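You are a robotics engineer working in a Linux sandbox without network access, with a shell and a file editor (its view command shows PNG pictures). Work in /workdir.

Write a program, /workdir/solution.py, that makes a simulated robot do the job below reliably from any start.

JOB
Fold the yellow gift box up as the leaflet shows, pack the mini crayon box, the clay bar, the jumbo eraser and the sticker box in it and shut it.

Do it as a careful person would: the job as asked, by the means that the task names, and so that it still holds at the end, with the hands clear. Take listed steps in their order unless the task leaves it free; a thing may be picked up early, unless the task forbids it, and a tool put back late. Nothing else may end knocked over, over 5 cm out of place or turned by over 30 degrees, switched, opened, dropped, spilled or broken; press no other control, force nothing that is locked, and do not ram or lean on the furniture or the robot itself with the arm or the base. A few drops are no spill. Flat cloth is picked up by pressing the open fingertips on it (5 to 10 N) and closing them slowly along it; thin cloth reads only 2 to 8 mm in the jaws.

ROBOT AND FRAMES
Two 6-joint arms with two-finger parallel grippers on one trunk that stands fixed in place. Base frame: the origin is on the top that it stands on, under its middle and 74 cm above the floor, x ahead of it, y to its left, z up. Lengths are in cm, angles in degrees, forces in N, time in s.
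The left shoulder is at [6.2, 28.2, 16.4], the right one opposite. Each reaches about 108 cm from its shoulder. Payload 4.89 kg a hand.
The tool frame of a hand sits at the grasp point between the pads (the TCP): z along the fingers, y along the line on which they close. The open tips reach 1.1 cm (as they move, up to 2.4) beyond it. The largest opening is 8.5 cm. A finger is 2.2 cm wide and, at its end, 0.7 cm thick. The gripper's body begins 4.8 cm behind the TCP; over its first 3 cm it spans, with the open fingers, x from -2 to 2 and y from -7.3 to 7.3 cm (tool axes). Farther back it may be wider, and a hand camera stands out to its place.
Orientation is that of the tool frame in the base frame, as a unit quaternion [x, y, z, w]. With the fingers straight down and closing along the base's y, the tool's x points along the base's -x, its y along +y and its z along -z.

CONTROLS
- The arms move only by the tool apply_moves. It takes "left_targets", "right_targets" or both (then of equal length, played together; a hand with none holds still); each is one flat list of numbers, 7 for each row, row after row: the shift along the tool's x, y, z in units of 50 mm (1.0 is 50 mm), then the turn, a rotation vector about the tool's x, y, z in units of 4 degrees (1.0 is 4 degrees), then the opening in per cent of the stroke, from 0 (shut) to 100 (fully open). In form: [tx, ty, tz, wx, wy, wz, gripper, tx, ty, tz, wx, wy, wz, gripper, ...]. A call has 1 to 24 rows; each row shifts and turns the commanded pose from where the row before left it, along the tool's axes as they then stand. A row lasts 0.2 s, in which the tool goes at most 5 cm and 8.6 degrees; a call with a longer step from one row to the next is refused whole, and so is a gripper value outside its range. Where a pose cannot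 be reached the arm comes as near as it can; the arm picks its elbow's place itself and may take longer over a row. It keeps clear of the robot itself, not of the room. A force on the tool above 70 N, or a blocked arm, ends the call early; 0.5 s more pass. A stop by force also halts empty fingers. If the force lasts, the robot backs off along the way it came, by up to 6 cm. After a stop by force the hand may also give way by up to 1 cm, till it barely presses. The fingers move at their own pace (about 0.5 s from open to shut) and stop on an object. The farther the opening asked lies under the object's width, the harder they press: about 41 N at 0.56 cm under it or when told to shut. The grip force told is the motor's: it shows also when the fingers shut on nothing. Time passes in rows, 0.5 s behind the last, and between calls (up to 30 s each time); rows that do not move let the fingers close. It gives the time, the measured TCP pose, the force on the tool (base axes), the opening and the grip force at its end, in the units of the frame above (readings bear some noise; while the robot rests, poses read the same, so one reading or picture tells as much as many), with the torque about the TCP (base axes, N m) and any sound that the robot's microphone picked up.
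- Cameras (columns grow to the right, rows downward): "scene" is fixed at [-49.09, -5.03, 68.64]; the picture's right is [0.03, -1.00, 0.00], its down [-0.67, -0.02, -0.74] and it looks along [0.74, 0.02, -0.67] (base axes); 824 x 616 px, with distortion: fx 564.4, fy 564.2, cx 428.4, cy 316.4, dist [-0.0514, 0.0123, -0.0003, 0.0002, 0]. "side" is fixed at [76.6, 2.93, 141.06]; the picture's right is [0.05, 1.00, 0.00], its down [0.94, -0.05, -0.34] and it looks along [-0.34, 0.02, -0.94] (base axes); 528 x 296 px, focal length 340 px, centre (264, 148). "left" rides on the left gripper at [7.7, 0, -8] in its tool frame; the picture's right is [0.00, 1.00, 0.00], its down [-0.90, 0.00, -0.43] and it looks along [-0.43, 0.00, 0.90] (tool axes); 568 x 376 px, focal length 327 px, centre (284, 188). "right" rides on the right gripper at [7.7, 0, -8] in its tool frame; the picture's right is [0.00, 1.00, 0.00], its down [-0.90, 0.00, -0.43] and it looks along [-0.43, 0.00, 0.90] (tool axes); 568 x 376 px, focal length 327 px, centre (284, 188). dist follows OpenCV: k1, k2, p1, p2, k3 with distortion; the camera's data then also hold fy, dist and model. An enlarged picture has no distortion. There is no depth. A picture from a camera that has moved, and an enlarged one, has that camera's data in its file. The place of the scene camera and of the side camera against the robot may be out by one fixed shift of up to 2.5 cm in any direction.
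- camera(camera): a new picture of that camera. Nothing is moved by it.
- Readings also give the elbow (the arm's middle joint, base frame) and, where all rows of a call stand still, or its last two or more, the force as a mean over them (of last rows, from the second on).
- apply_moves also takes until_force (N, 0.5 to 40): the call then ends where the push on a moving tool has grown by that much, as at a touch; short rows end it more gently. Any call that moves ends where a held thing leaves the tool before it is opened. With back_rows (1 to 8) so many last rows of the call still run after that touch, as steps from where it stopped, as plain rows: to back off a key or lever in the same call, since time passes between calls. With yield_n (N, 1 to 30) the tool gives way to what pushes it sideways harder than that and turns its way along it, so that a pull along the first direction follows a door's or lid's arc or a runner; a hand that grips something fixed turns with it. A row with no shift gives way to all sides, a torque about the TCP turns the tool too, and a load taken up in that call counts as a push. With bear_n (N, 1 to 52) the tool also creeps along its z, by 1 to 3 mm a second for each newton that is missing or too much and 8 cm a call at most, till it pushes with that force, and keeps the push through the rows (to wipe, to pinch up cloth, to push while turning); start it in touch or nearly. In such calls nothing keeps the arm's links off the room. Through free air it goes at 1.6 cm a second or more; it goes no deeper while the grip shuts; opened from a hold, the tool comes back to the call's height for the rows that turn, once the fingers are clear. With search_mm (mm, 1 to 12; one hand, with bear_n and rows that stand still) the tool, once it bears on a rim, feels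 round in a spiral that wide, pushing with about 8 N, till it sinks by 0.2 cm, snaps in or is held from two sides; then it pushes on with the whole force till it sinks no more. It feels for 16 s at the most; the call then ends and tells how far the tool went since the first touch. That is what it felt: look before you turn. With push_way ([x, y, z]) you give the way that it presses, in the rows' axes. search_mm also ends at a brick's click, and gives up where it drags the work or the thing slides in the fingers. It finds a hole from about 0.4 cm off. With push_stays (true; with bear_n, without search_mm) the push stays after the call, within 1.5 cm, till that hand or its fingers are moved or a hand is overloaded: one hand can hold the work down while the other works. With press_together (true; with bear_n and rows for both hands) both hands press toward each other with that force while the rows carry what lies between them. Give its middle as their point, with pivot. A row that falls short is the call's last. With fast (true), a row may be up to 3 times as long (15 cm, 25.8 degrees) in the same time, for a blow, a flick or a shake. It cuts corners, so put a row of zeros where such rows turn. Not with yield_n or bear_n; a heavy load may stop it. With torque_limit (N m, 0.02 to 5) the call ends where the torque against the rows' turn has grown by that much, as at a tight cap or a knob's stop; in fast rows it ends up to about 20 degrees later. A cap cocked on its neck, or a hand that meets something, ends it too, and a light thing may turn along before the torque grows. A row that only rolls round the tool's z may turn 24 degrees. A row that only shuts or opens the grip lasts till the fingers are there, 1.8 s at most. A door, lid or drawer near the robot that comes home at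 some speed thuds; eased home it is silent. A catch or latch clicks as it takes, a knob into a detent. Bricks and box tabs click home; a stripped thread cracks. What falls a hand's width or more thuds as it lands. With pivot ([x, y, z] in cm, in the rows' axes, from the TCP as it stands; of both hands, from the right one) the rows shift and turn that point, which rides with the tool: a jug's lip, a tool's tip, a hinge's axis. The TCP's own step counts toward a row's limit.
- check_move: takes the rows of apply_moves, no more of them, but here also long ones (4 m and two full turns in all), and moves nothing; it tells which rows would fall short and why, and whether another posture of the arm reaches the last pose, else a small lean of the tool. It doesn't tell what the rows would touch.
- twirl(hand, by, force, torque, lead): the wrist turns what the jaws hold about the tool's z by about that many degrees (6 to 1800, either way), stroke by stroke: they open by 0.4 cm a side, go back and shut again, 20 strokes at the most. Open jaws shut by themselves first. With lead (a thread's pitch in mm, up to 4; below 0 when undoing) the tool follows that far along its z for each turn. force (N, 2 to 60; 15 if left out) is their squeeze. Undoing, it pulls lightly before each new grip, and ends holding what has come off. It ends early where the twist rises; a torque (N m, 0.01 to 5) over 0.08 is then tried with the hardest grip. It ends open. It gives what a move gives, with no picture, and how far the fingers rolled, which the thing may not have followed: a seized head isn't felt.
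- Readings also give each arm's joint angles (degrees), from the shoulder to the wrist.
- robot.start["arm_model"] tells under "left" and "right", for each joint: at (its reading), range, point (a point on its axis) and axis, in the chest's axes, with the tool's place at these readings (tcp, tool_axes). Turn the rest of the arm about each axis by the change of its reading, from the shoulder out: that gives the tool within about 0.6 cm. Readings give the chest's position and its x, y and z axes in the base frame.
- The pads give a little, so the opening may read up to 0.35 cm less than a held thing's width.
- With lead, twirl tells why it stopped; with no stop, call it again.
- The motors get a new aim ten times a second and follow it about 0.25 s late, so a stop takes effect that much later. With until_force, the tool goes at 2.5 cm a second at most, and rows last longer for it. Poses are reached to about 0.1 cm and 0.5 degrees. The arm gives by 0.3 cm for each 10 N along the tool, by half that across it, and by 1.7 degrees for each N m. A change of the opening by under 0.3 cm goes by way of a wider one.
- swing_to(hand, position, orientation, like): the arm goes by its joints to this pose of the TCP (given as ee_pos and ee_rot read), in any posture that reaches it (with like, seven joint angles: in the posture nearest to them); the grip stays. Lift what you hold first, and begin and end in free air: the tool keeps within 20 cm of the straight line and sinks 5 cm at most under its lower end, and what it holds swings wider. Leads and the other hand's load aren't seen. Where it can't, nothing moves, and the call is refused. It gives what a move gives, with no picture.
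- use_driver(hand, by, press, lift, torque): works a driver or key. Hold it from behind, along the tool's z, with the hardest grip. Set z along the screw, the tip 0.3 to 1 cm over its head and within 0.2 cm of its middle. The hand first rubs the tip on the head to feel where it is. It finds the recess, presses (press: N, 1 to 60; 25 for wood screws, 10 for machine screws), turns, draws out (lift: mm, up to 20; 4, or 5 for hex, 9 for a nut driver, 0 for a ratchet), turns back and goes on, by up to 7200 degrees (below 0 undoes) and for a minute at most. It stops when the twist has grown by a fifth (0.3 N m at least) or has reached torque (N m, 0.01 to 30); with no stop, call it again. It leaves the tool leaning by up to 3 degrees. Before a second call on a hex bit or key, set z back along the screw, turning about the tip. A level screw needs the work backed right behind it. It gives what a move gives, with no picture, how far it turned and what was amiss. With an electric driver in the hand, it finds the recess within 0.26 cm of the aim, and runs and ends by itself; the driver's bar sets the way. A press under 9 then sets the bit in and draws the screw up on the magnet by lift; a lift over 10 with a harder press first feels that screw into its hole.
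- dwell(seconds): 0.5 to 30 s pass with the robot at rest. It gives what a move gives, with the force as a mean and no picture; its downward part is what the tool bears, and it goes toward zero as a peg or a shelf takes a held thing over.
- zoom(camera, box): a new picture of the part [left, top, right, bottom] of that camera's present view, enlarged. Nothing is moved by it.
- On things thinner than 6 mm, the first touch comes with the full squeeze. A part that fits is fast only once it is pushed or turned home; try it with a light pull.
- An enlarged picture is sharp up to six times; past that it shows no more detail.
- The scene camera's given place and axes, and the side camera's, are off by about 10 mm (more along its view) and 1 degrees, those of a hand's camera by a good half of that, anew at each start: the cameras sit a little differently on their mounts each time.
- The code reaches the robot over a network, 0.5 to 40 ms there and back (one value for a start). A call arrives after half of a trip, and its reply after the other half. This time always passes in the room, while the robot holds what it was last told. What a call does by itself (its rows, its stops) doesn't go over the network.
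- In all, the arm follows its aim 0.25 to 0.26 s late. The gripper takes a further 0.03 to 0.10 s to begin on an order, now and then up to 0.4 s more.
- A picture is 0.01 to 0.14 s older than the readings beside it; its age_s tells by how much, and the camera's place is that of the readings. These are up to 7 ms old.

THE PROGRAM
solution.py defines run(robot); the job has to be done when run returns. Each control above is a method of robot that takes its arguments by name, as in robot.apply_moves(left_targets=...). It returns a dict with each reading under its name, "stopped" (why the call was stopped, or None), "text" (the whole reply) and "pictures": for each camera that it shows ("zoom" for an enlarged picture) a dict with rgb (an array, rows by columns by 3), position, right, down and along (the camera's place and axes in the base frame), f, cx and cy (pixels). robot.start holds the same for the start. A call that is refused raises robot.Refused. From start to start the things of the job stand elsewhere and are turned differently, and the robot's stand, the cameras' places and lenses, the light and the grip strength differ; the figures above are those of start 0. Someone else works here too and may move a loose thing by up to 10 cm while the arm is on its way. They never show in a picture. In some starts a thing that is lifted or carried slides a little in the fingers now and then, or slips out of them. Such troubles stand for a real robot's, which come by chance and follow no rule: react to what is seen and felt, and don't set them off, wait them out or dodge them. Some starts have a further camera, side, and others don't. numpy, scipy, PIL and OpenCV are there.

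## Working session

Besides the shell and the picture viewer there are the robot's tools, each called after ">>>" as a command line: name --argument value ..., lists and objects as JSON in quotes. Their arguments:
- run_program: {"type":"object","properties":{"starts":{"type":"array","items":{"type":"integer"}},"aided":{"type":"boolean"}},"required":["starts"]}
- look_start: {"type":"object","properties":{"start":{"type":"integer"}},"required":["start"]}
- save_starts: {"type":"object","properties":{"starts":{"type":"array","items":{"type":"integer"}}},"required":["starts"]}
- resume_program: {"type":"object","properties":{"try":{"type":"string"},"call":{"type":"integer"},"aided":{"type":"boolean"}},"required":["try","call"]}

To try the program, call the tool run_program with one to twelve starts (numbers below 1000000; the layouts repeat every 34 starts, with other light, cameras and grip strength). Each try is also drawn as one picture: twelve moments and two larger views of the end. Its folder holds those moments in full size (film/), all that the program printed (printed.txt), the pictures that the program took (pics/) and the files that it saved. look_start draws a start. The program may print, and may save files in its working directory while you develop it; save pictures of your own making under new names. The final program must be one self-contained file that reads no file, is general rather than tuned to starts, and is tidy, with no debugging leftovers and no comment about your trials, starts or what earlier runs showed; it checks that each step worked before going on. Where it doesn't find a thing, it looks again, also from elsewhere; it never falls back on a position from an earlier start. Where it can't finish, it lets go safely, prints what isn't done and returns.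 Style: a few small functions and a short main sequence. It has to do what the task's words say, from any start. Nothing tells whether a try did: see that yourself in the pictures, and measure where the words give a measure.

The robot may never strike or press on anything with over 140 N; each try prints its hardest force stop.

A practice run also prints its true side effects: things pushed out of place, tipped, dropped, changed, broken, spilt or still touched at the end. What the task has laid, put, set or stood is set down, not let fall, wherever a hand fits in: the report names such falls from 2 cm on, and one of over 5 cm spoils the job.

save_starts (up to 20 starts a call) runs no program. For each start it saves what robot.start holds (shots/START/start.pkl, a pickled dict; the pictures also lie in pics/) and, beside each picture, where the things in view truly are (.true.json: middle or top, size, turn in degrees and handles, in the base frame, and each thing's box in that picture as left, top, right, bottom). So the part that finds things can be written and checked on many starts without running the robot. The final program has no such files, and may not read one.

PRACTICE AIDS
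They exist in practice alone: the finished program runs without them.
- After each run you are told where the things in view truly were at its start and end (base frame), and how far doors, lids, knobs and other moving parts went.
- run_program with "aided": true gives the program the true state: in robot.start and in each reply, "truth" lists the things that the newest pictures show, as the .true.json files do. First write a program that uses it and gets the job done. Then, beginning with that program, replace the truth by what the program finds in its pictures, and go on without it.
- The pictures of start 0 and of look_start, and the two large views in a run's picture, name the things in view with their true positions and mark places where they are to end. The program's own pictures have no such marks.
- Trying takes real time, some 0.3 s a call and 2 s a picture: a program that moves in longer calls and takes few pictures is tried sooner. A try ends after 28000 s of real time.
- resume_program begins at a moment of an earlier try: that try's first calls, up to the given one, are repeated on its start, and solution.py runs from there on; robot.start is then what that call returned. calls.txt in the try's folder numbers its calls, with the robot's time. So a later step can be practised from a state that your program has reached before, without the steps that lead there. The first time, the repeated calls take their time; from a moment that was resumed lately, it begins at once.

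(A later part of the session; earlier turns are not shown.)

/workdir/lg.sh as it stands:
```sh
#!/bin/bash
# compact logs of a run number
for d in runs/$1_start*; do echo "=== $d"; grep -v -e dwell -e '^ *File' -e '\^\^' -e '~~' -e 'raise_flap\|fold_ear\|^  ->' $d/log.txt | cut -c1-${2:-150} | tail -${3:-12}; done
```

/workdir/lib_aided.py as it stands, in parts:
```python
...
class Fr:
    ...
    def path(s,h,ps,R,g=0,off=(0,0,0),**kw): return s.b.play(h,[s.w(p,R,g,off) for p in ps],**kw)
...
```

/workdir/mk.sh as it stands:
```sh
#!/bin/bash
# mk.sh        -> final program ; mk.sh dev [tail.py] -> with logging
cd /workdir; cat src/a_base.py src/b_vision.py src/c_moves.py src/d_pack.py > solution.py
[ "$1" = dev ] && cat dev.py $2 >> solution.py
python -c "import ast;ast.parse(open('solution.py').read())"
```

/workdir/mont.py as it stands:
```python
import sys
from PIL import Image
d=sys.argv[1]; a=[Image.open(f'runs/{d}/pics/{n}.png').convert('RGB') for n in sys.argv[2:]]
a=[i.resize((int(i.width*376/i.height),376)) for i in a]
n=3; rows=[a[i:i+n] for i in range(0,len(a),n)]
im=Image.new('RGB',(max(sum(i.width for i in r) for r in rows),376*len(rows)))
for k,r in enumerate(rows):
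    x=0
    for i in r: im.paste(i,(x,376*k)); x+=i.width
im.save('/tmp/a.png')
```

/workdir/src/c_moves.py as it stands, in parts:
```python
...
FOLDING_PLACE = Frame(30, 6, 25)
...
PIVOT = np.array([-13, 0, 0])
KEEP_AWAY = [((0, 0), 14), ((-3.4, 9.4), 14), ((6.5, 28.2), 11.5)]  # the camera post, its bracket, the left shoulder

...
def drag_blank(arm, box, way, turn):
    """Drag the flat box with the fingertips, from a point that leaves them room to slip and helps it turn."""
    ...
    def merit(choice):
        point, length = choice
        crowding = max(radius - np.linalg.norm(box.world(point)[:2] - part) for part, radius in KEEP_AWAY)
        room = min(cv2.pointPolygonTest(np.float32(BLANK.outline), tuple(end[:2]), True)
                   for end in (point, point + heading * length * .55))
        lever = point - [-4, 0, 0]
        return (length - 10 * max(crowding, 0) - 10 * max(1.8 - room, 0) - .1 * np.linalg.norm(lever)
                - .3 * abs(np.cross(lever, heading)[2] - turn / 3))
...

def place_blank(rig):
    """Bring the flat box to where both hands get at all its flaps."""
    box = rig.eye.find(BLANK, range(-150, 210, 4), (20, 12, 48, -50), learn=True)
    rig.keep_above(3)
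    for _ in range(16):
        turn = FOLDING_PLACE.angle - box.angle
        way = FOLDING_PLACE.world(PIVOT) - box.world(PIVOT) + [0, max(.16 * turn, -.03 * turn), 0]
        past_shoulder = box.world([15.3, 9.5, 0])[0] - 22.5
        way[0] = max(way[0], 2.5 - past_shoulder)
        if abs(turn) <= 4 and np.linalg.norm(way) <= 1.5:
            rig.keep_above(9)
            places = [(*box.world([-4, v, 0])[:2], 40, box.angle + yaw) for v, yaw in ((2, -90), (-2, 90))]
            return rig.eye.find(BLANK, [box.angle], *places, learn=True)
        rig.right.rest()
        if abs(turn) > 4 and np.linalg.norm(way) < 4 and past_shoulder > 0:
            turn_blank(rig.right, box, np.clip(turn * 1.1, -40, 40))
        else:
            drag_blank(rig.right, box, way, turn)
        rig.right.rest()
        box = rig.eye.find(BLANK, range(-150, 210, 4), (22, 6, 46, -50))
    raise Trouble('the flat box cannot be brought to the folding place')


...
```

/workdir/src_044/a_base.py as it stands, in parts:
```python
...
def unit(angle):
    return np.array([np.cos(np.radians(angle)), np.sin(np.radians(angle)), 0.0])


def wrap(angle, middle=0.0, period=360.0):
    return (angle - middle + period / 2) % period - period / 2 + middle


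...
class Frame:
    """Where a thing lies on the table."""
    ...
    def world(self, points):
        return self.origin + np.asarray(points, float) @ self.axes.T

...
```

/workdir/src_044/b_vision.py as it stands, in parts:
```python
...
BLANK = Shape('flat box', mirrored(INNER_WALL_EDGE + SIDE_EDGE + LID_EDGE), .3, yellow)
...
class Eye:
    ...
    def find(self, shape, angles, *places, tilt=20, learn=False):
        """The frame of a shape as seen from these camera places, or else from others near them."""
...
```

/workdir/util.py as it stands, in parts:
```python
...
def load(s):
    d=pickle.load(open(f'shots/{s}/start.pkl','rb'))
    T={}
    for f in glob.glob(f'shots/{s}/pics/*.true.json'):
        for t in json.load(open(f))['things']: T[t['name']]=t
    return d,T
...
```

```bash
cd /workdir; ./lg.sh 050 190 80
```

```text
=== runs/050_start24
 find 4 tray [29.43 -0.08 80.92] err [-0.18  0.65] 0.9  [ 0.   -0.    0.01 -0.05 -0.04 -0.    0.  ]
 find 7 tray [29.56 -0.   81.01] err [-0.08  0.53] 1.0  [-0.   -0.01  0.07 -0.1   0.03  0.   -0.  ]
slide_tray @ 7 9s
 find 10 tray [29.54  0.   80.92] err [-0.09  0.55] 0.9  
 find 20 tray [ 34.29 -25.15  82.02] err [-0.03  0.61] 1.0  
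place_blank @ 20 28s
 find 23 flat box [ 2.4  23.3  51.06] err [0.44 0.09] 1.1  [-0.   -0.01  0.06 -0.05 -0.05 -0.01 -0.04]
drag_blank @ 24 39s
  !! 25 t39 ['right hand out of reach, approached as far as the arm can: row 12 (row 12: the arm would meet the other arm; short by 3.0 cm and 1.0 degrees)']
FAIL ['do_job:883', 'do_job:807', 'place_blank:483', 'drag_blank:450', 'hold:181', 'approach:168', 'travel:161', 'follow:136', 'need:23'] Trouble('the right arm cannot reach its pose')
## fail [2.2, 22.9, 0.2] 50.0 0 
  !! 29 t40 ['left hand out of reach, approached as far as the arm can: row 2 (row 2: the arm would meet the other arm; short by 0.4 cm and 1.0 degrees)']
```

```bash
cd /workdir && cat runs/047_start24/log.txt; sed -n 24,26p runs/050_start24/calls.txt | cut -c1-300; cat > /tmp/t.py <<'E'
import numpy as np,cv2
exec(open('src/a_base.py').read()+open('src/b_vision.py').read()+open('src/c_moves.py').read())
class A:
    aim=(0,np.eye(3),0)
    def hold(s,box,p,r,n): print(p,box.world(p).round(1),end=' ')
    def shift(s,w,**k): print(w.round(1))
for pose in [(2.4,23.3,51)]:
    box=Frame(*pose); turn=25-box.angle
    way = FOLDING_PLACE.world(PIVOT) - box.world(PIVOT) + [0, max(.16 * turn, -.03 * turn), 0]
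    past_shoulder = box.world([15.3, 9.5, 0])[0] - 22.5
    way[0] = max(way[0], 2.5 - past_shoulder)
    drag_blank(A(),box,way,turn)
E
python /tmp/t.py
```

```text
1797990891.928521
{'stopped': 'None', 'text': 'every row is in reach', 'every row is in reach': '', 'pictures': '{}'}
{'stopped': 'None', 'text': 'right hand would fall short: row 1 (row 1: the arm would meet the other arm; short by 14.2 cm and 0.0 degrees; no clear posture reaches the last pose from here)', 'right hand would fall short': 'row 1 (row 1: the arm would meet the other arm; short by 14.2 cm and 0.0 degrees; no clear posture reaches the last pose from here)', 'pictures': '{}'}
60,0,15
22 . . . . . . . .
19 . . . . . . . .
16 A A A . . . . .
13 A A A A A . . .
10 A A A A A . . .
7 A A A A A A . .
60,-30,25
22 . . . . . . . .
19 . . . . . . . .
16 A A . . . . . .
13 A A A A . . . .
10 A A A A A . . .
7 A A A A A . . .
150,-30,20
22 . . . . . . . .
19 . . . . . . . .
16 A A . . . . . .
13 A A A A . . . .
10 A A A A A . . .
7 A A A A A . . .
80
22 . . . . . . . .
19 A A . . . . . .
16 A A A A . . . .
13 A A A A A A . .
10 A A A A A A . .
7 A A A A A A . .
1797990933.2114313
24 35.8 s apply_moves
25 38.9 s apply_moves
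26 38.9 s camera
[ 2.  11.   0.3] [-4.9 31.8  0.3] [13.4 -6.7  0. ]
```

```bash
cd /workdir && ls runs/050_start24/pics | tail -5 && python mont.py 050_start24 $(ls runs/050_start24/pics | grep png | tail -3 | sed 's/.png//')
```

```text
032_scene.png
033_right.json
033_right.png
034_left.json
034_left.png
```

View /tmp/a.png

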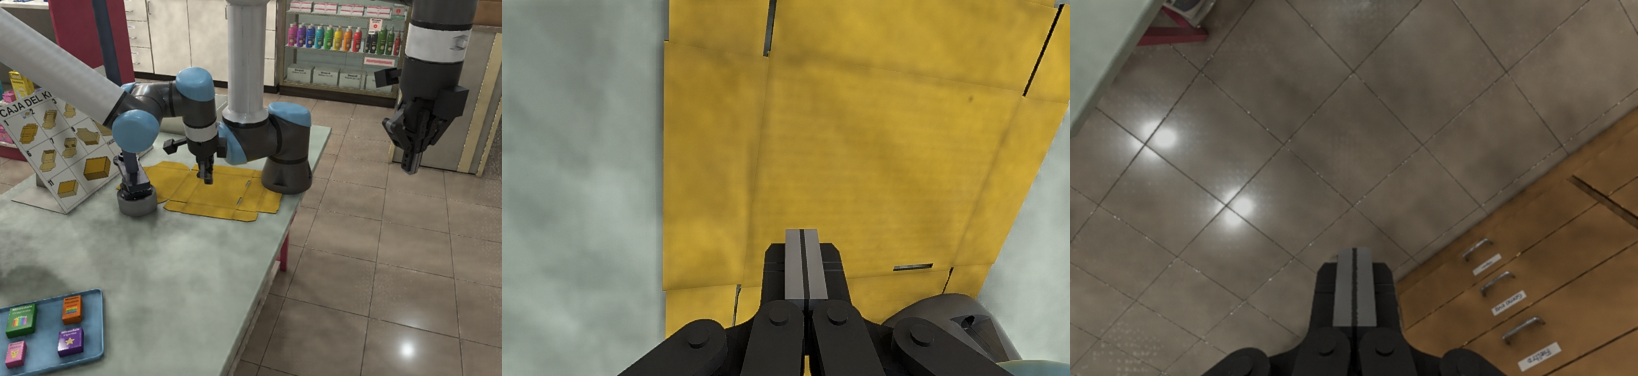

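```bash
cd /workdir && python - <<'E'
p='src/c_moves.py'; s=open(p).read()
s=s.replace("""        crowding = max(radius - np.linalg.norm(box.world(point)[:2] - part) for part, radius in KEEP_AWAY)
""","""        x, y, _ = box.world(point)
        crowding = max(radius - np.hypot(max(x - x0, 0), y - y0) for x0, y0, radius in KEEP_AWAY)
""")
s=s.replace("""KEEP_AWAY = [((0, 0), 14), ((-3.4, 9.4), 14), ((6.5, 28.2), 11.5)]  # the camera post, its bracket, the left shoulder""",
"""KEEP_AWAY = [(0, 0, 14), (-3.4, 9.4, 14), (6.5, 28.2, 11.5), (6, 42, 16)]  # the camera post and the left arm: x, y, radius""")
open(p,'w').write(s)
E
cat > /tmp/t.py <<'E'
import numpy as np,cv2,sys
sys.path.insert(0,'.')
from util import load
exec(open('src/a_base.py').read()+open('src/b_vision.py').read()+open('src/c_moves.py').read())
class A:
    aim=(0,np.eye(3),0)
    def hold(s,box,p,r,n): print(p[:2],box.world(p).round(1)[:2],end=' ')
    def shift(s,w,**k): print(w.round(1)[:2])
for st in range(34):
    d,T=load(st); t=T['yellow gift box']; pose=(*t['centre'][:2],wrap(t['yaw']-90,30)); print(st,pose,end=' ')
    box=Frame(*pose); turn=25-box.angle
    way = FOLDING_PLACE.world(PIVOT) - box.world(PIVOT) + [0, max(.16 * turn, -.03 * turn), 0]
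    past_shoulder = box.world([15.3, 9.5, 0])[0] - 22.5
    way[0] = max(way[0], 2.5 - past_shoulder)
    drag_blank(A(),box,way,turn)
E
time python /tmp/t.py
```

```text
0 (23.7, 21.0, 21.0) [-5.  0.] [19.  19.2] [  6.  -13.7]
1 (13.9, 26.8, 40.0) [ 1. -5.] [17.9 23.6] [  9.5 -11.6]
2 (15.7, 20.4, 78.0) [12. -4.] [22.1 31.3] [14.1 -5.1]
3 (12.2, 18.9, 28.0) [-3. -1.] [10.  16.6] [12.3 -8.6]
4 (12.1, 16.3, 79.0) [10. -4.] [17.9 25.4] [15.  -1.1]
5 (13.1, 13.1, 25.0) [-3. -1.] [10.8 10.9] [13.8 -5.8]
6 (7.2, 17.1, 59.0) [ 7. -5.] [15.1 20.5] [14.6 -3.6]
7 (4.9, 23.0, 51.0) [-2. -7.] [ 9.1 17. ] [ 8.8 -4.8]
8 (13.9, 12.0, 48.0) [1. 6.] [10.1 16.8] [14.9 -1.3]
9 (16.8, 12.9, 69.0) [11.  3.] [17.9 24.2] [14.5  1.3]
10 (7.6, 17.4, 84.0) [ 1. -5.] [12.7 17.9] [14.9 -1.3]
11 (14.2, 11.7, 60.0) [8. 3.] [15.6 20.1] [14.2  1.4]
12 (22.7, 19.2, 37.0) [0. 0.] [22.7 19.2] [  7.3 -13.1]
13 (18.0, 19.1, 6.0) [-8. -5.] [10.6 13.3] [ 10.2 -11. ]
14 (13.9, 22.9, 49.0) [ 4. -2.] [18.  24.6] [ 11.  -10.2]
15 (13.9, 19.8, 40.0) [ 1. -1.] [15.3 19.7] [12.1 -8.9]
16 (10.9, 14.8, 33.0) [-1.  0.] [10.1 14.3] [14.  -5.4]
17 (8.2, 17.5, 83.0) [ 2. -5.] [13.4 18.9] [14.9 -1.4]
18 (14.7, 17.9, 8.0) [-5. -6.] [10.6 11.3] [11.8 -9.3]
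19 (21.2, 7.2, 10.0) [-5. -5.] [17.1  1.4] [12.3 -2.5]
20 (3.0, 22.3, 55.0) [ 0. -9.] [10.4 17.1] [ 4.6 -2.1]
21 (18.2, 24.7, 53.0) [ 4. -5.] [24.6 24.9] [  7.8 -12.8]
22 (12.9, 12.0, 18.0) [-2. -4.] [12.2  7.6] [14.1 -5.1]
23 (8.2, 16.1, 62.0) [ 8. -5.] [16.4 20.8] [14.8 -2.5]
24 (2.2, 22.9, 50.0) [ 0. -9.] [ 9.1 17.1] [ 4.5 -2.2]
25 (15.9, 13.1, 66.0) [10.  2.] [18.1 23. ] [14.4  0.6]
26 (14.9, 18.6, 30.0) [-3.  1.] [11.8 18. ] [11.8 -9.3]
27 (18.7, 21.8, 28.0) [-3.  0.] [16.1 20.4] [  8.8 -12.1]
28 (13.5, 19.2, 53.0) [ 5. -1.] [17.3 22.6] [12.9 -7.7]
29 (8.0, 16.6, -14.0) [ 4. -5.] [10.7 10.8] [13.  -7.4]
30 (11.1, 23.8, 31.0) [ 2. -5.] [15.4 20.5] [ 11.2 -10. ]
31 (2.8, 22.7, 66.0) [-3. -7.] [ 8.  17.1] [ 9.4 -3.5]
32 (22.5, 18.0, 66.0) [ 9. -4.] [29.8 24.6] [ 6.2 -5.5]
33 (6.9, 19.4, 39.0) [ 3. -5.] [12.4 17.4] [13.5 -6.5]
real	0m4.087s
user	0m3.716s
sys	0m0.218s
```

```bash
cd /workdir && ./mk.sh dev
```

```text
(no output)
```

>>> run_program --starts '[24]' --aided true

```text
start 24: the program ran to its end; ended at 65 s after 45 calls; force stops 0; side effects: kit tray was pushed out of place; picture: runs/051_start24/film.png
truly, at the start (base frame, cm): yellow gift box middle [2.2, 22.9, 0.2], turned 140.0 degrees; mini crayon box middle [25.7, -3.9, 1.3], turned 80.0 degrees; yellow gift box inside top [2.1, 22.8, 0.3], turned 140.0 degrees; clay bar middle [27.3, 5.0, 1.3], turned 80.0 degrees; jumbo eraser middle [33.3, -5.1, 1.2], turned 80.0 degrees; sticker box middle [34.9, 3.7, 1.3], turned 80.0 degrees; blue goods tray middle [30.1, 0.0, 0.6], turned 80.0 degrees; yellow gift box left front ear middle [16.9, 23.4, 0.2], turned to -0.0 degrees (shut 90.0, open 0.0); yellow gift box left side middle [10.7, 15.9, 0.2], turned to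 0.0 degrees (shut 90.0, open 0.0); yellow gift box left back ear middle [4.6, 8.6, 0.2], turned to 0.0 degrees (shut 90.0, open 0.0)
truly, at the end (base frame, cm): yellow gift box middle [5.6, 21.2, 0.2], turned 141.0 degrees; mini crayon box middle [30.0, -28.9, 1.3], turned 81.0 degrees; yellow gift box inside top [5.5, 21.1, 0.3], turned 141.0 degrees; clay bar middle [31.5, -20.0, 1.3], turned 81.0 degrees; jumbo eraser middle [37.6, -30.2, 1.2], turned 81.0 degrees; sticker box middle [39.1, -21.3, 1.3], turned 81.0 degrees; blue goods tray middle [34.4, -25.1, 0.6], turned 81.0 degrees; yellow gift box left front ear middle [20.3, 21.8, 0.2], turned to 0.3 degrees (shut 90.0, open 0.0); yellow gift box inner wall middle [15.1, 32.9, 0.2], turned to -0.0 degrees (shut 90.0, open 0.0); yellow gift box wall top middle [13.4, 30.8, 0.2], turned to -0.0 degrees (shut 90.0, open 0.0); yellow gift box front wall middle [11.6, 28.6, 0.2], turned to 0.1 degrees (shut 90.0, open 0.0); yellow gift box left side middle [14.2, 14.2, 0.2], turned to 0.0 degrees (shut 90.0, open 0.0); yellow gift box right front ear middle [3.2, 35.8, 0.2], turned to 0.1 degrees (shut 90.0, open 0.0)
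truly, parts that move: yellow gift box left front ear turns from 90 (shut) to 0 (open) degrees: -0 at the start, -0 to 0.3 on the way, 0.3 at the end; yellow gift box left side turns from 90 (shut) to 0 (open) degrees: 0 at the start, 0 to 0 on the way, 0 at the end; yellow gift box left back ear turns from 90 (shut) to 0 (open) degrees: 0 at the start, 0 to 0.4 on the way, 0.4 at the end; yellow gift box left lid wing turns from 90 (shut) to 0 (open) degrees: 0 at the start, 0 to 0.1 on the way, 0.1 at the end; yellow gift box front wall turns from 90 (shut) to 0 (open) degrees: -0 at the start, -0 to 0.1 on the way, 0.1 at the end; yellow gift box wall top turns from 90 (shut) to 0 (open) degrees: -0 at the start, -0 to -0 on the way, -0 at the end; yellow gift box inner wall turns from 90 (shut) to 0 (open) degrees: 0 at the start, 0 to 0 on the way, -0 at the end; yellow gift box back wall turns from 90 (shut) to 0 (open) degrees: -0 at the start, -0 to -0 on the way, -0 at the end
Not finished: the flat box is not to be seen.
```

```bash
cd /workdir; ./lg.sh 051 190 80
```

```text
=== runs/051_start24
 find 4 tray [29.4  -0.1  81.01] err [-0.21  0.68] 1.0  [ 0.   -0.    0.02  0.01 -0.04 -0.    0.01]
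 find 7 tray [29.57 -0.04 80.93] err [-0.12  0.52] 0.9  [-0.   -0.01  0.08 -0.    0.01  0.    0.  ]
slide_tray @ 7 9s
 find 10 tray [29.55 -0.05 80.89] err [-0.13  0.54] 0.9  
 find 20 tray [ 33.77 -25.11  81.27] err [-0.11  0.62] 0.3  
place_blank @ 20 28s
 find 23 flat box [ 2.37 23.32 51.02] err [0.44 0.13] 1.0  [-0.   -0.01  0.07  0.02 -0.05 -0.   -0.03]
drag_blank @ 24 36s
FAIL ['do_job:884', 'do_job:808', 'place_blank:486', 'find_:864', 'find:364'] Trouble('the flat box is not to be seen')
## fail [5.6, 21.2, 0.2] 51.0 0 
```

```bash
cd /workdir && ls runs/051_start24/pics | grep png | tr '\n' ' '; python mont.py 051_start24 $(ls runs/051_start24/pics | grep png | tail -7 | head -5 | sed 's/.png//'); cat t4.py
```

```text
000_left.png 000_right.png 000_scene.png 000_side.png 005_right.png 008_right.png 012_right.png 024_right.png 028_right.png 042_right.png 045_right.png 049_right.png 050_scene.png 051_right.png 052_left.png from util import *
import time
exec(open('src/a_base.py').read()+open('src/b_vision.py').read())
np.set_printoptions(precision=2,suppress=True,linewidth=200)
e=Eye(None); e.error=np.array([-.2,-.02,-.93,.29,-.42,-.04,-.0035])
for f in sorted(glob.glob('runs/043_start0/pics/*_right.png'))[2:-1]:
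    e.view=View(loadpic(f)); t0=time.time(); r=e.search(e.view,RIM,(42,-1.5),range(-65,16,4)); r2=r and e.fit([e.view],RIM,r)
    print(f[-13:-10],r and r.pose,r2 and r2.pose,*[(lambda x:x and x.pose)(e.spot(g)) for g in GOODS],round(time.time()-t0,2))
for s in (20,25,21,33,6,19,29,44):
    V=[View(loadpic(f)) for f in sorted(glob.glob(f'runs/039_start{s}/pics/*_right.png'))[-5:]]; T=json.load(open(f'runs/039_start{s}/truth.json'))
    e=Eye(None); t=T['blue goods tray']; tt=np.r_[t['centre'][:2],t['yaw']]; t=T['yellow gift box']; tb=np.r_[t['centre'][:2],t['yaw']-90]
    f=e.search(V[0],TRAY,(39,-8),range(0,180,4)); d=f.pose-tt; d[2]=wrap(d[2],0,180); print(s,'tray',d,e.fit(V[:1],TRAY,f) is not None,end=' ')
    t0=time.time(); f=e.search(V[1],BLANK,(20,12),range(-150,210,4)); print('blank',f.pose-tb,e.fit(V[1:2],BLANK,f) is not None,round(time.time()-t0,1),end=' ')
    e.view=V[4]; print(*[(lambda x:x and x.pose[:2]-T[g.name]['centre'][:2])(e.spot(g)) for g in GOODS])
```

View /tmp/a.png

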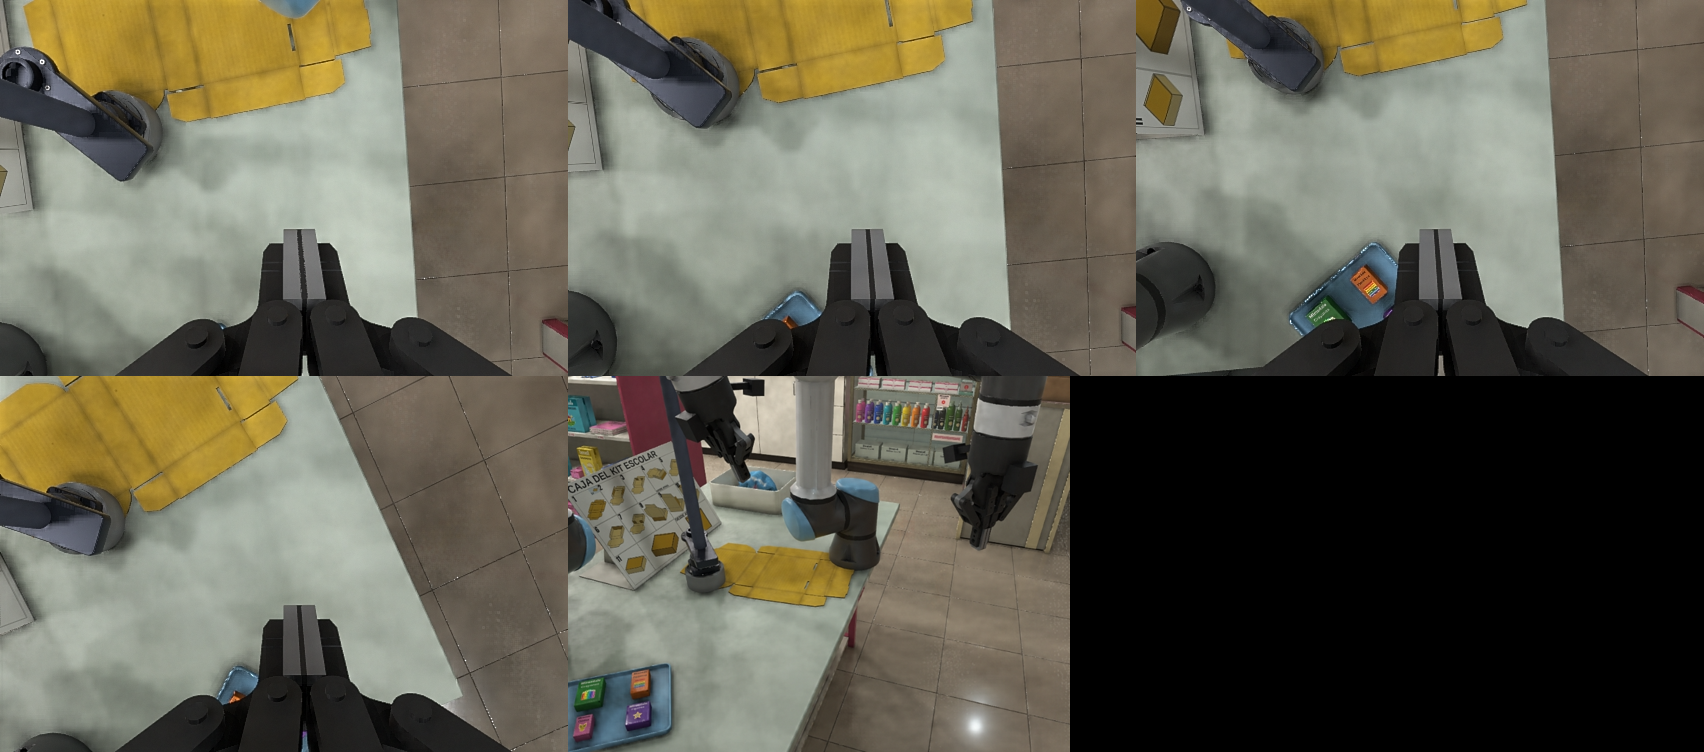

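```bash
cd /workdir && python - <<'E'
p='src/c_moves.py'; s=open(p).read()
s=s.replace('''def place_blank(rig):
    """Bring the flat box to where both hands get at all its flaps."""
    box = rig.eye.find(BLANK, range(-150, 210, 4), (20, 12, 48, -50), learn=True)
''','''def find_blank(rig, near, learn=False):
    """Look from as close to the left arm as the camera may go, tilted towards a point."""
    tilt = np.clip(18 + (near - [20, 12, 0]) @ unit(130), 10, 36)
    return rig.eye.find(BLANK, range(-150, 210, 4), (20, 12, 48, -50), tilt=tilt, learn=learn)


def place_blank(rig):
    """Bring the flat box to where both hands get at all its flaps."""
    box = find_blank(rig, np.array([8, 18, 0]), learn=True)
''')
s=s.replace("box = rig.eye.find(BLANK, range(-150, 210, 4), (22, 6, 46, -50))","box = find_blank(rig, box.world([-6, 0, 0]))")
open(p,'w').write(s)
E
./mk.sh dev
```

```text
(no output)
```

>>> run_program --starts '[24]' --aided true

```text
start 24: the program ran to its end; ended at 256 s after 148 calls; force stops 0; side effects: kit tray was pushed out of place; picture: runs/052_start24/film.png
truly, at the start (base frame, cm): yellow gift box middle [2.2, 22.9, 0.2], turned 140.0 degrees; mini crayon box middle [25.7, -3.9, 1.3], turned 80.0 degrees; yellow gift box inside top [2.1, 22.8, 0.3], turned 140.0 degrees; clay bar middle [27.3, 5.0, 1.3], turned 80.0 degrees; jumbo eraser middle [33.3, -5.1, 1.2], turned 80.0 degrees; sticker box middle [34.9, 3.7, 1.3], turned 80.0 degrees; blue goods tray middle [30.1, 0.0, 0.6], turned 80.0 degrees; yellow gift box left front ear middle [16.9, 23.4, 0.2], turned to -0.0 degrees (shut 90.0, open 0.0); yellow gift box left side middle [10.7, 15.9, 0.2], turned to 0.0 degrees (shut 90.0, open 0.0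); yellow gift box left back ear middle [4.6, 8.6, 0.2], turned to 0.0 degrees (shut 90.0, open 0.0)
truly, at the end (base frame, cm): yellow gift box middle [29.7, 6.0, 0.2], turned 117.0 degrees; mini crayon box middle [30.4, -28.9, 1.3], turned 81.0 degrees; yellow gift box inside top [29.5, 5.9, 0.3], turned 117.0 degrees; clay bar middle [31.8, -20.0, 1.3], turned 81.0 degrees; jumbo eraser middle [38.0, -30.2, 1.2], turned 81.0 degrees; sticker box middle [39.4, -21.2, 1.3], turned 81.0 degrees; blue goods tray middle [34.8, -25.1, 0.6], turned 81.0 degrees; yellow gift box right front ear middle [33.6, 19.8, 1.5], turned to 0.2 degrees (shut 90.0, open 0.0); yellow gift box left side middle [33.7, -2.2, 2.5], turned to 79.1 degrees (shut 90.0, open 0.0); yellow gift box left back ear middle [25.2, -6.5, 2.5], turned to -1.3 degrees (shut 90.0, open 0.0); yellow gift box inner wall middle [43.1, 12.7, 0.2], turned to -0.3 degrees (shut 90.0, open 0.0); yellow gift box left front ear middle [42.5, 2.1, 2.5], turned to -1.3 degrees (shut 90.0, open 0.0); yellow gift box wall top middle [40.7, 11.5, 0.2], turned to -0.2 degrees (shut 90.0, open 0.0); yellow gift box front wall middle [38.2, 10.3, 0.2], turned to 0.3 degrees (shut 90.0, open 0.0); yellow gift box right side middle [24.9, 15.5, 1.5], turned to 35.3 degrees (shut 90.0, open 0.0); yellow gift box left lid wing middle [17.2, -11.4, 0.2], turned to 0.3 degrees (shut 90.0, open 0.0)
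truly, parts that move: yellow gift box left front ear turns from 90 (shut) to 0 (open) degrees: -0 at the start, -1.4 to 0.2 on the way, -1.3 at the end; yellow gift box left side turns from 90 (shut) to 0 (open) degrees: 0 at the start, 0 to 135 on the way, 79.1 at the end; yellow gift box left back ear turns from 90 (shut) to 0 (open) degrees: 0 at the start, -1.4 to 0.3 on the way, -1.3 at the end; yellow gift box left lid wing turns from 90 (shut) to 0 (open) degrees: 0 at the start, 0 to 0.3 on the way, 0.3 at the end; yellow gift box front wall turns from 90 (shut) to 0 (open) degrees: -0 at the start, -0 to 0.4 on the way, 0.3 at the end; yellow gift box wall top turns from 90 (shut) to 0 (open) degrees: -0 at the start, -0.5 to -0 on the way, -0.2 at the end; yellow gift box inner wall turns from 90 (shut) to 0 (open) degrees: 0 at the start, -0.5 to 0 on the way, -0.3 at the end; yellow gift box back wall turns from 90 (shut) to 0 (open) degrees: -0 at the start, -0 to 0.2 on the way, 0 at the end
Not finished: a flap does not come up.
```

```bash
cd /workdir; ./lg.sh 052 190 80
```

```text
=== runs/052_start24
 find 4 tray [29.41 -0.06 81.  ] err [-0.16  0.68] 1.0  [-0.   -0.    0.02 -0.04 -0.04 -0.    0.01]
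 find 7 tray [29.57 -0.02 80.87] err [-0.1   0.52] 0.9  [ 0.   -0.01  0.07 -0.05  0.    0.   -0.  ]
slide_tray @ 7 10s
 find 10 tray [29.53 -0.03 80.9 ] err [-0.12  0.56] 0.9  
 find 20 tray [ 34.14 -25.07  81.39] err [-0.06  0.65] 0.4  
place_blank @ 20 27s
 find 23 flat box [ 2.33 23.47 51.05] err [0.52 0.25] 1.1  [-0.   -0.1   0.04  0.13 -0.06  0.   -0.08]
drag_blank @ 24 34s
 find 34 flat box [ 5.75 22.   51.11] err [0.62 0.18] 1.1  
drag_blank @ 35 55s
 find 45 flat box [13.01 19.19 46.02] err [0.64 0.33] 1.0  
drag_blank @ 46 75s
 find 56 flat box [22.99 14.17 36.62] err [0.7  0.44] 0.6  
drag_blank @ 57 96s
 find 67 flat box [28.5   9.28 32.2 ] err [0.67 0.5 ] 0.2  
turn_blank @ 68 117s
 find 77 flat box [29.11  8.11 27.65] err [0.52 0.54] 0.7  
drag_blank @ 78 133s
 find 88 flat box [29.89  6.72 27.02] err [0.58 0.51] 1.0  
 find 95 flat box [29.62  5.96 26.98] err [-0.01 -0.05] 1.0  [-0.45  0.29  0.25  0.18 -0.33  0.04 -0.15]
fold_sides @ 95 156s
 find 116 box [29.53  6.07 27.03] err [-0.08  0.  ] 1.0 Ls=79 
## fail [29.7, 6.1, 0.1] 27.0 0 Ls=79 Rs=25
```

```bash
cd /workdir && tail -12 runs/052_start24/log.txt | cut -c1-220; tail -36 runs/052_start24/calls.txt | tr '\n' ';'; grep -h -A3 raise_flap runs/04[0-5]*/log.txt | grep -e '->' | tr '\n' ' '
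```

```text
 find 77 flat box [29.11  8.11 27.65] err [0.52 0.54] 0.7  
drag_blank @ 78 133s
 find 88 flat box [29.89  6.72 27.02] err [0.58 0.51] 1.0  
 find 95 flat box [29.62  5.96 26.98] err [-0.01 -0.05] 1.0  [-0.45  0.29  0.25  0.18 -0.33  0.04 -0.15]
fold_sides @ 95 156s
raise_flap @ 100 166s
  dwell 109 [-1.9, 2.3, 25.6] [2.6, -1.7, 3.4]
  -> -0.01
 find 116 box [29.53  6.07 27.03] err [-0.08  0.  ] 1.0 Ls=79 
raise_flap @ 120 207s
FAIL ['do_job:890', 'do_job:815', 'fold_sides:557', 'raise_flap:528', 'need:23'] Trouble('a flap does not come up')
## fail [29.7, 6.1, 0.1] 27.0 0 Ls=79 Rs=25
113 204.4 s apply_moves;114 206.3 s apply_moves;115 207.3 s dwell;116 207.3 s camera;117 210.8 s apply_moves;118 211.9 s apply_moves;119 213.5 s apply_moves;120 214.9 s apply_moves;121 216.6 s apply_moves;122 217.8 s apply_moves;123 219.3 s apply_moves;124 220.5 s apply_moves;125 222.0 s apply_moves;126 225.3 s apply_moves;127 226.5 s apply_moves;128 228.8 s apply_moves;129 230.0 s apply_moves;130 231.6 s apply_moves;131 232.7 s apply_moves;132 233.8 s apply_moves;133 237.2 s apply_moves;134 238.3 s apply_moves;135 240.7 s apply_moves;136 241.8 s apply_moves;137 243.4 s apply_moves;138 244.5 s apply_moves;139 245.7 s apply_moves;140 249.0 s apply_moves;141 250.2 s apply_moves;142 250.2 s camera;143 250.3 s camera;144 250.3 s camera;145 251.3 s apply_moves;146 253.2 s apply_moves;147 254.1 s apply_moves;148 255.9 s apply_moves;  -> -0.01   -> 0.02   -> -0.02   -> -0.01   -> -0.2   -> 0.05   -> -0.05   -> 0.06   -> -0.05 
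```

```bash
cd /workdir && grep -h '!!' runs/0[45]*/log.txt | grep -v 'out of reach' | cut -c1-200 | sort | uniq | head -30; cat runs/046_start29/log.txt | cut -c1-160 | tail -40
```

```text
  !! 16 t323 ['heard: click, click']
  !! 19 t269 ['heard: click, click']
## pinched FL[ 3.75 -3.3  -2.9 ] gap 0.95 FR[-6.21 -1.31 26.3 ] R [-4.3   0.09  0.34]  [31.0, 5.6, 0.1] 22.0 0 F=90 I=112 Lfe=90 Ls=89 Rfe=90 Rs=89 T=68
## 6 FL[ 3.75 -3.3  -2.9 ] gap 0.95 FR[-1.68  1.2   5.3 ] R [ 6.63 -5.04  5.81]  [30.8, 5.7, 0.2] 21.0 0 F=90 I=112 Lfe=90 Ls=89 Rfe=90 Rs=89 T=68
## 14 FL[ 3.75 -3.3  -2.9 ] gap 0.95 FR[-1.21 -0.06 13.2 ] R [ 6.67 -5.04  5.79]  [30.8, 5.7, 0.2] 21.0 0 F=90 I=112 Lfe=90 Ls=89 Rfe=90 Rs=89 T=68
## 1.3 FL[1.02 0.14 0.1 ] gap 1.32 FR[-1.21 -0.06 13.2 ] R [ 6.67 -5.04  5.79]  [30.8, 5.7, 0.2] 21.0 0 F=90 I=108 Lfe=90 Ls=89 Rfe=90 Rs=89 T=70
## 0.95 FL[-0.35 -0.08 -0.7 ] gap 1.02 FR[-1.21 -0.06 13.2 ] R [ 6.67 -5.04  5.79]  [30.8, 5.7, 0.2] 21.0 0 F=90 I=109 Lfe=90 Ls=89 Rfe=90 Rs=88 T=70
## 0.6 FL[ 1.34 -0.42 -0.3 ] gap 0.92 FR[-1.21 -0.06 13.2 ] R [ 6.67 -5.04  5.79]  [30.8, 5.7, 0.2] 21.0 0 F=90 I=107 Lfe=90 Ls=88 Rfe=90 Rs=88 T=73
  !! 16 t323 ['heard: click, click']
## 1.25 FL[-0.61 -0.19  0.  ] gap 1.24 FR[-1.21 -0.06 13.2 ] R [ 6.67 -5.04  5.79] click, click [30.8, 5.7, 0.2] 21.0 0 F=90 I=98 Lfe=90 Ls=89 Rfe=90 Rs=89 T=81
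## 0.9 FL[-0.31 -0.52  0.4 ] gap 0.98 FR[-1.21 -0.06 13.2 ] R [ 6.67 -5.04  5.79] click, click [30.8, 5.7, 0.2] 21.0 0 F=90 I=98 Lfe=90 Ls=89 Rfe=90 Rs=89 T=82
## 0 FL[0.31 1.6  0.3 ] gap 0.91 FR[-1.21 -0.06 13.2 ] R [ 6.67 -5.04  5.79] click, click [30.8, 5.7, 0.2] 21.0 0 F=90 I=98 Lfe=90 Ls=89 Rfe=90 Rs=89 T=82
## 1.6 FL[ 0.26 -0.43  0.  ] gap 1.6 FR[-1.21 -0.06 13.2 ] R [ 6.67 -5.04  5.79] click, click [30.8, 5.7, 0.2] 21.0 0 F=89 I=97 Lfe=90 Ls=89 Rfe=90 Rs=89 T=82
## 0 FL[ 1.61  1.09 -0.2 ] gap 0.94 FR[-1.21 -0.06 13.2 ] R [ 6.67 -5.04  5.79] click, click [30.9, 5.7, 0.2] 21.0 0 F=90 I=98 Lfe=90 Ls=89 Rfe=90 Rs=89 T=83
## 2.6 FL[ 0.43 -0.28  0.1 ] gap 2.61 FR[-1.21 -0.06 13.2 ] R [ 6.67 -5.04  5.79] click, click [30.9, 5.7, 0.2] 21.0 0 F=90 I=96 Lfe=90 Ls=89 Rfe=90 Rs=89 T=83
```

```bash
cd /workdir && ls runs | tail -4 && grep -n "def " src/c_moves.py src/d_pack.py | cut -c1-110
rm -rf src_052; cp -r src src_052
```

```text
049_start10
050_start24
051_start24
052_start24
src/c_moves.py:16:    def __init__(self, robot):
src/c_moves.py:21:    def keep_above(self, height):
src/c_moves.py:25:def find_tray(rig, near, height, learn=False):
src/c_moves.py:29:def slide_tray(rig, tray, goal):
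src/c_moves.py:49:def drag_blank(arm, box, way, turn):
src/c_moves.py:54:    def merit(choice):
src/c_moves.py:69:def turn_blank(arm, box, by):
src/c_moves.py:73:    def at(angle, v, z):
src/c_moves.py:81:def find_blank(rig, near, learn=False):
src/c_moves.py:87:def place_blank(rig):
src/c_moves.py:112:def flap_point(hinge, inward, radius, angle, behind):
src/c_moves.py:118:def raise_flap(arm, box, hinge, inward, length, angle, seconds=7):
src/c_moves.py:125:    def at(radius, fold, lift=0.0, behind=.08):
src/c_moves.py:150:def fold_ear(arm, box, end, side):
src/c_moves.py:154:    def at(angle, off=0.0, lift=0.0):
src/c_moves.py:166:def fold_sides(rig, box):
src/c_moves.py:179:def jaw(box, u, z, lean, opening, finger=-1):
src/c_moves.py:184:def raise_front_wall(arm, box):
src/c_moves.py:188:    def at(wall, inner, along=2.7, opening=0.0):
src/c_moves.py:203:def roll_inner_wall(arm, box):
src/c_moves.py:210:    def outside(lean, width, z):
src/c_moves.py:219:def lock_inner_wall(rig, box):
src/c_moves.py:232:def fold_front(rig, box):
src/c_moves.py:245:def fold_back_ears(rig, box):
src/c_moves.py:257:def side_grip(box, tipped, lean, opening=0.0):
src/c_moves.py:262:def take_side_wall(arm, box, tipped, lean):
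src/c_moves.py:271:def leave_side_wall(arm):
src/c_moves.py:276:def fold_back_wall(rig, box):
src/c_moves.py:292:def find_open_box(rig, box):
src/c_moves.py:296:def fold_lid_flaps(rig, box):
src/d_pack.py:5:def find_good(rig, good, *frames):
src/d_pack.py:16:def lies_inside(good, frame, box):
src/d_pack.py:22:def carry(arm, good, frame, box):
src/d_pack.py:36:def pack(rig, tray, box):
src/d_pack.py:52:def lid_point(wall, lid, along, behind=.15):
src/d_pack.py:57:def swing_lid(arm, box):
src/d_pack.py:61:    def at(point, lean, opening):
src/d_pack.py:64:    def behind_edge(angle):
src/d_pack.py:68:    def on_tuck(lid, tuck):
src/d_pack.py:83:def shut(rig, box):
src/d_pack.py:95:def push_aside(rig, box, tray_home):
src/d_pack.py:102:    def at(frame, u):
src/d_pack.py:111:def do_job(rig):
src/d_pack.py:128:def run(robot):
```

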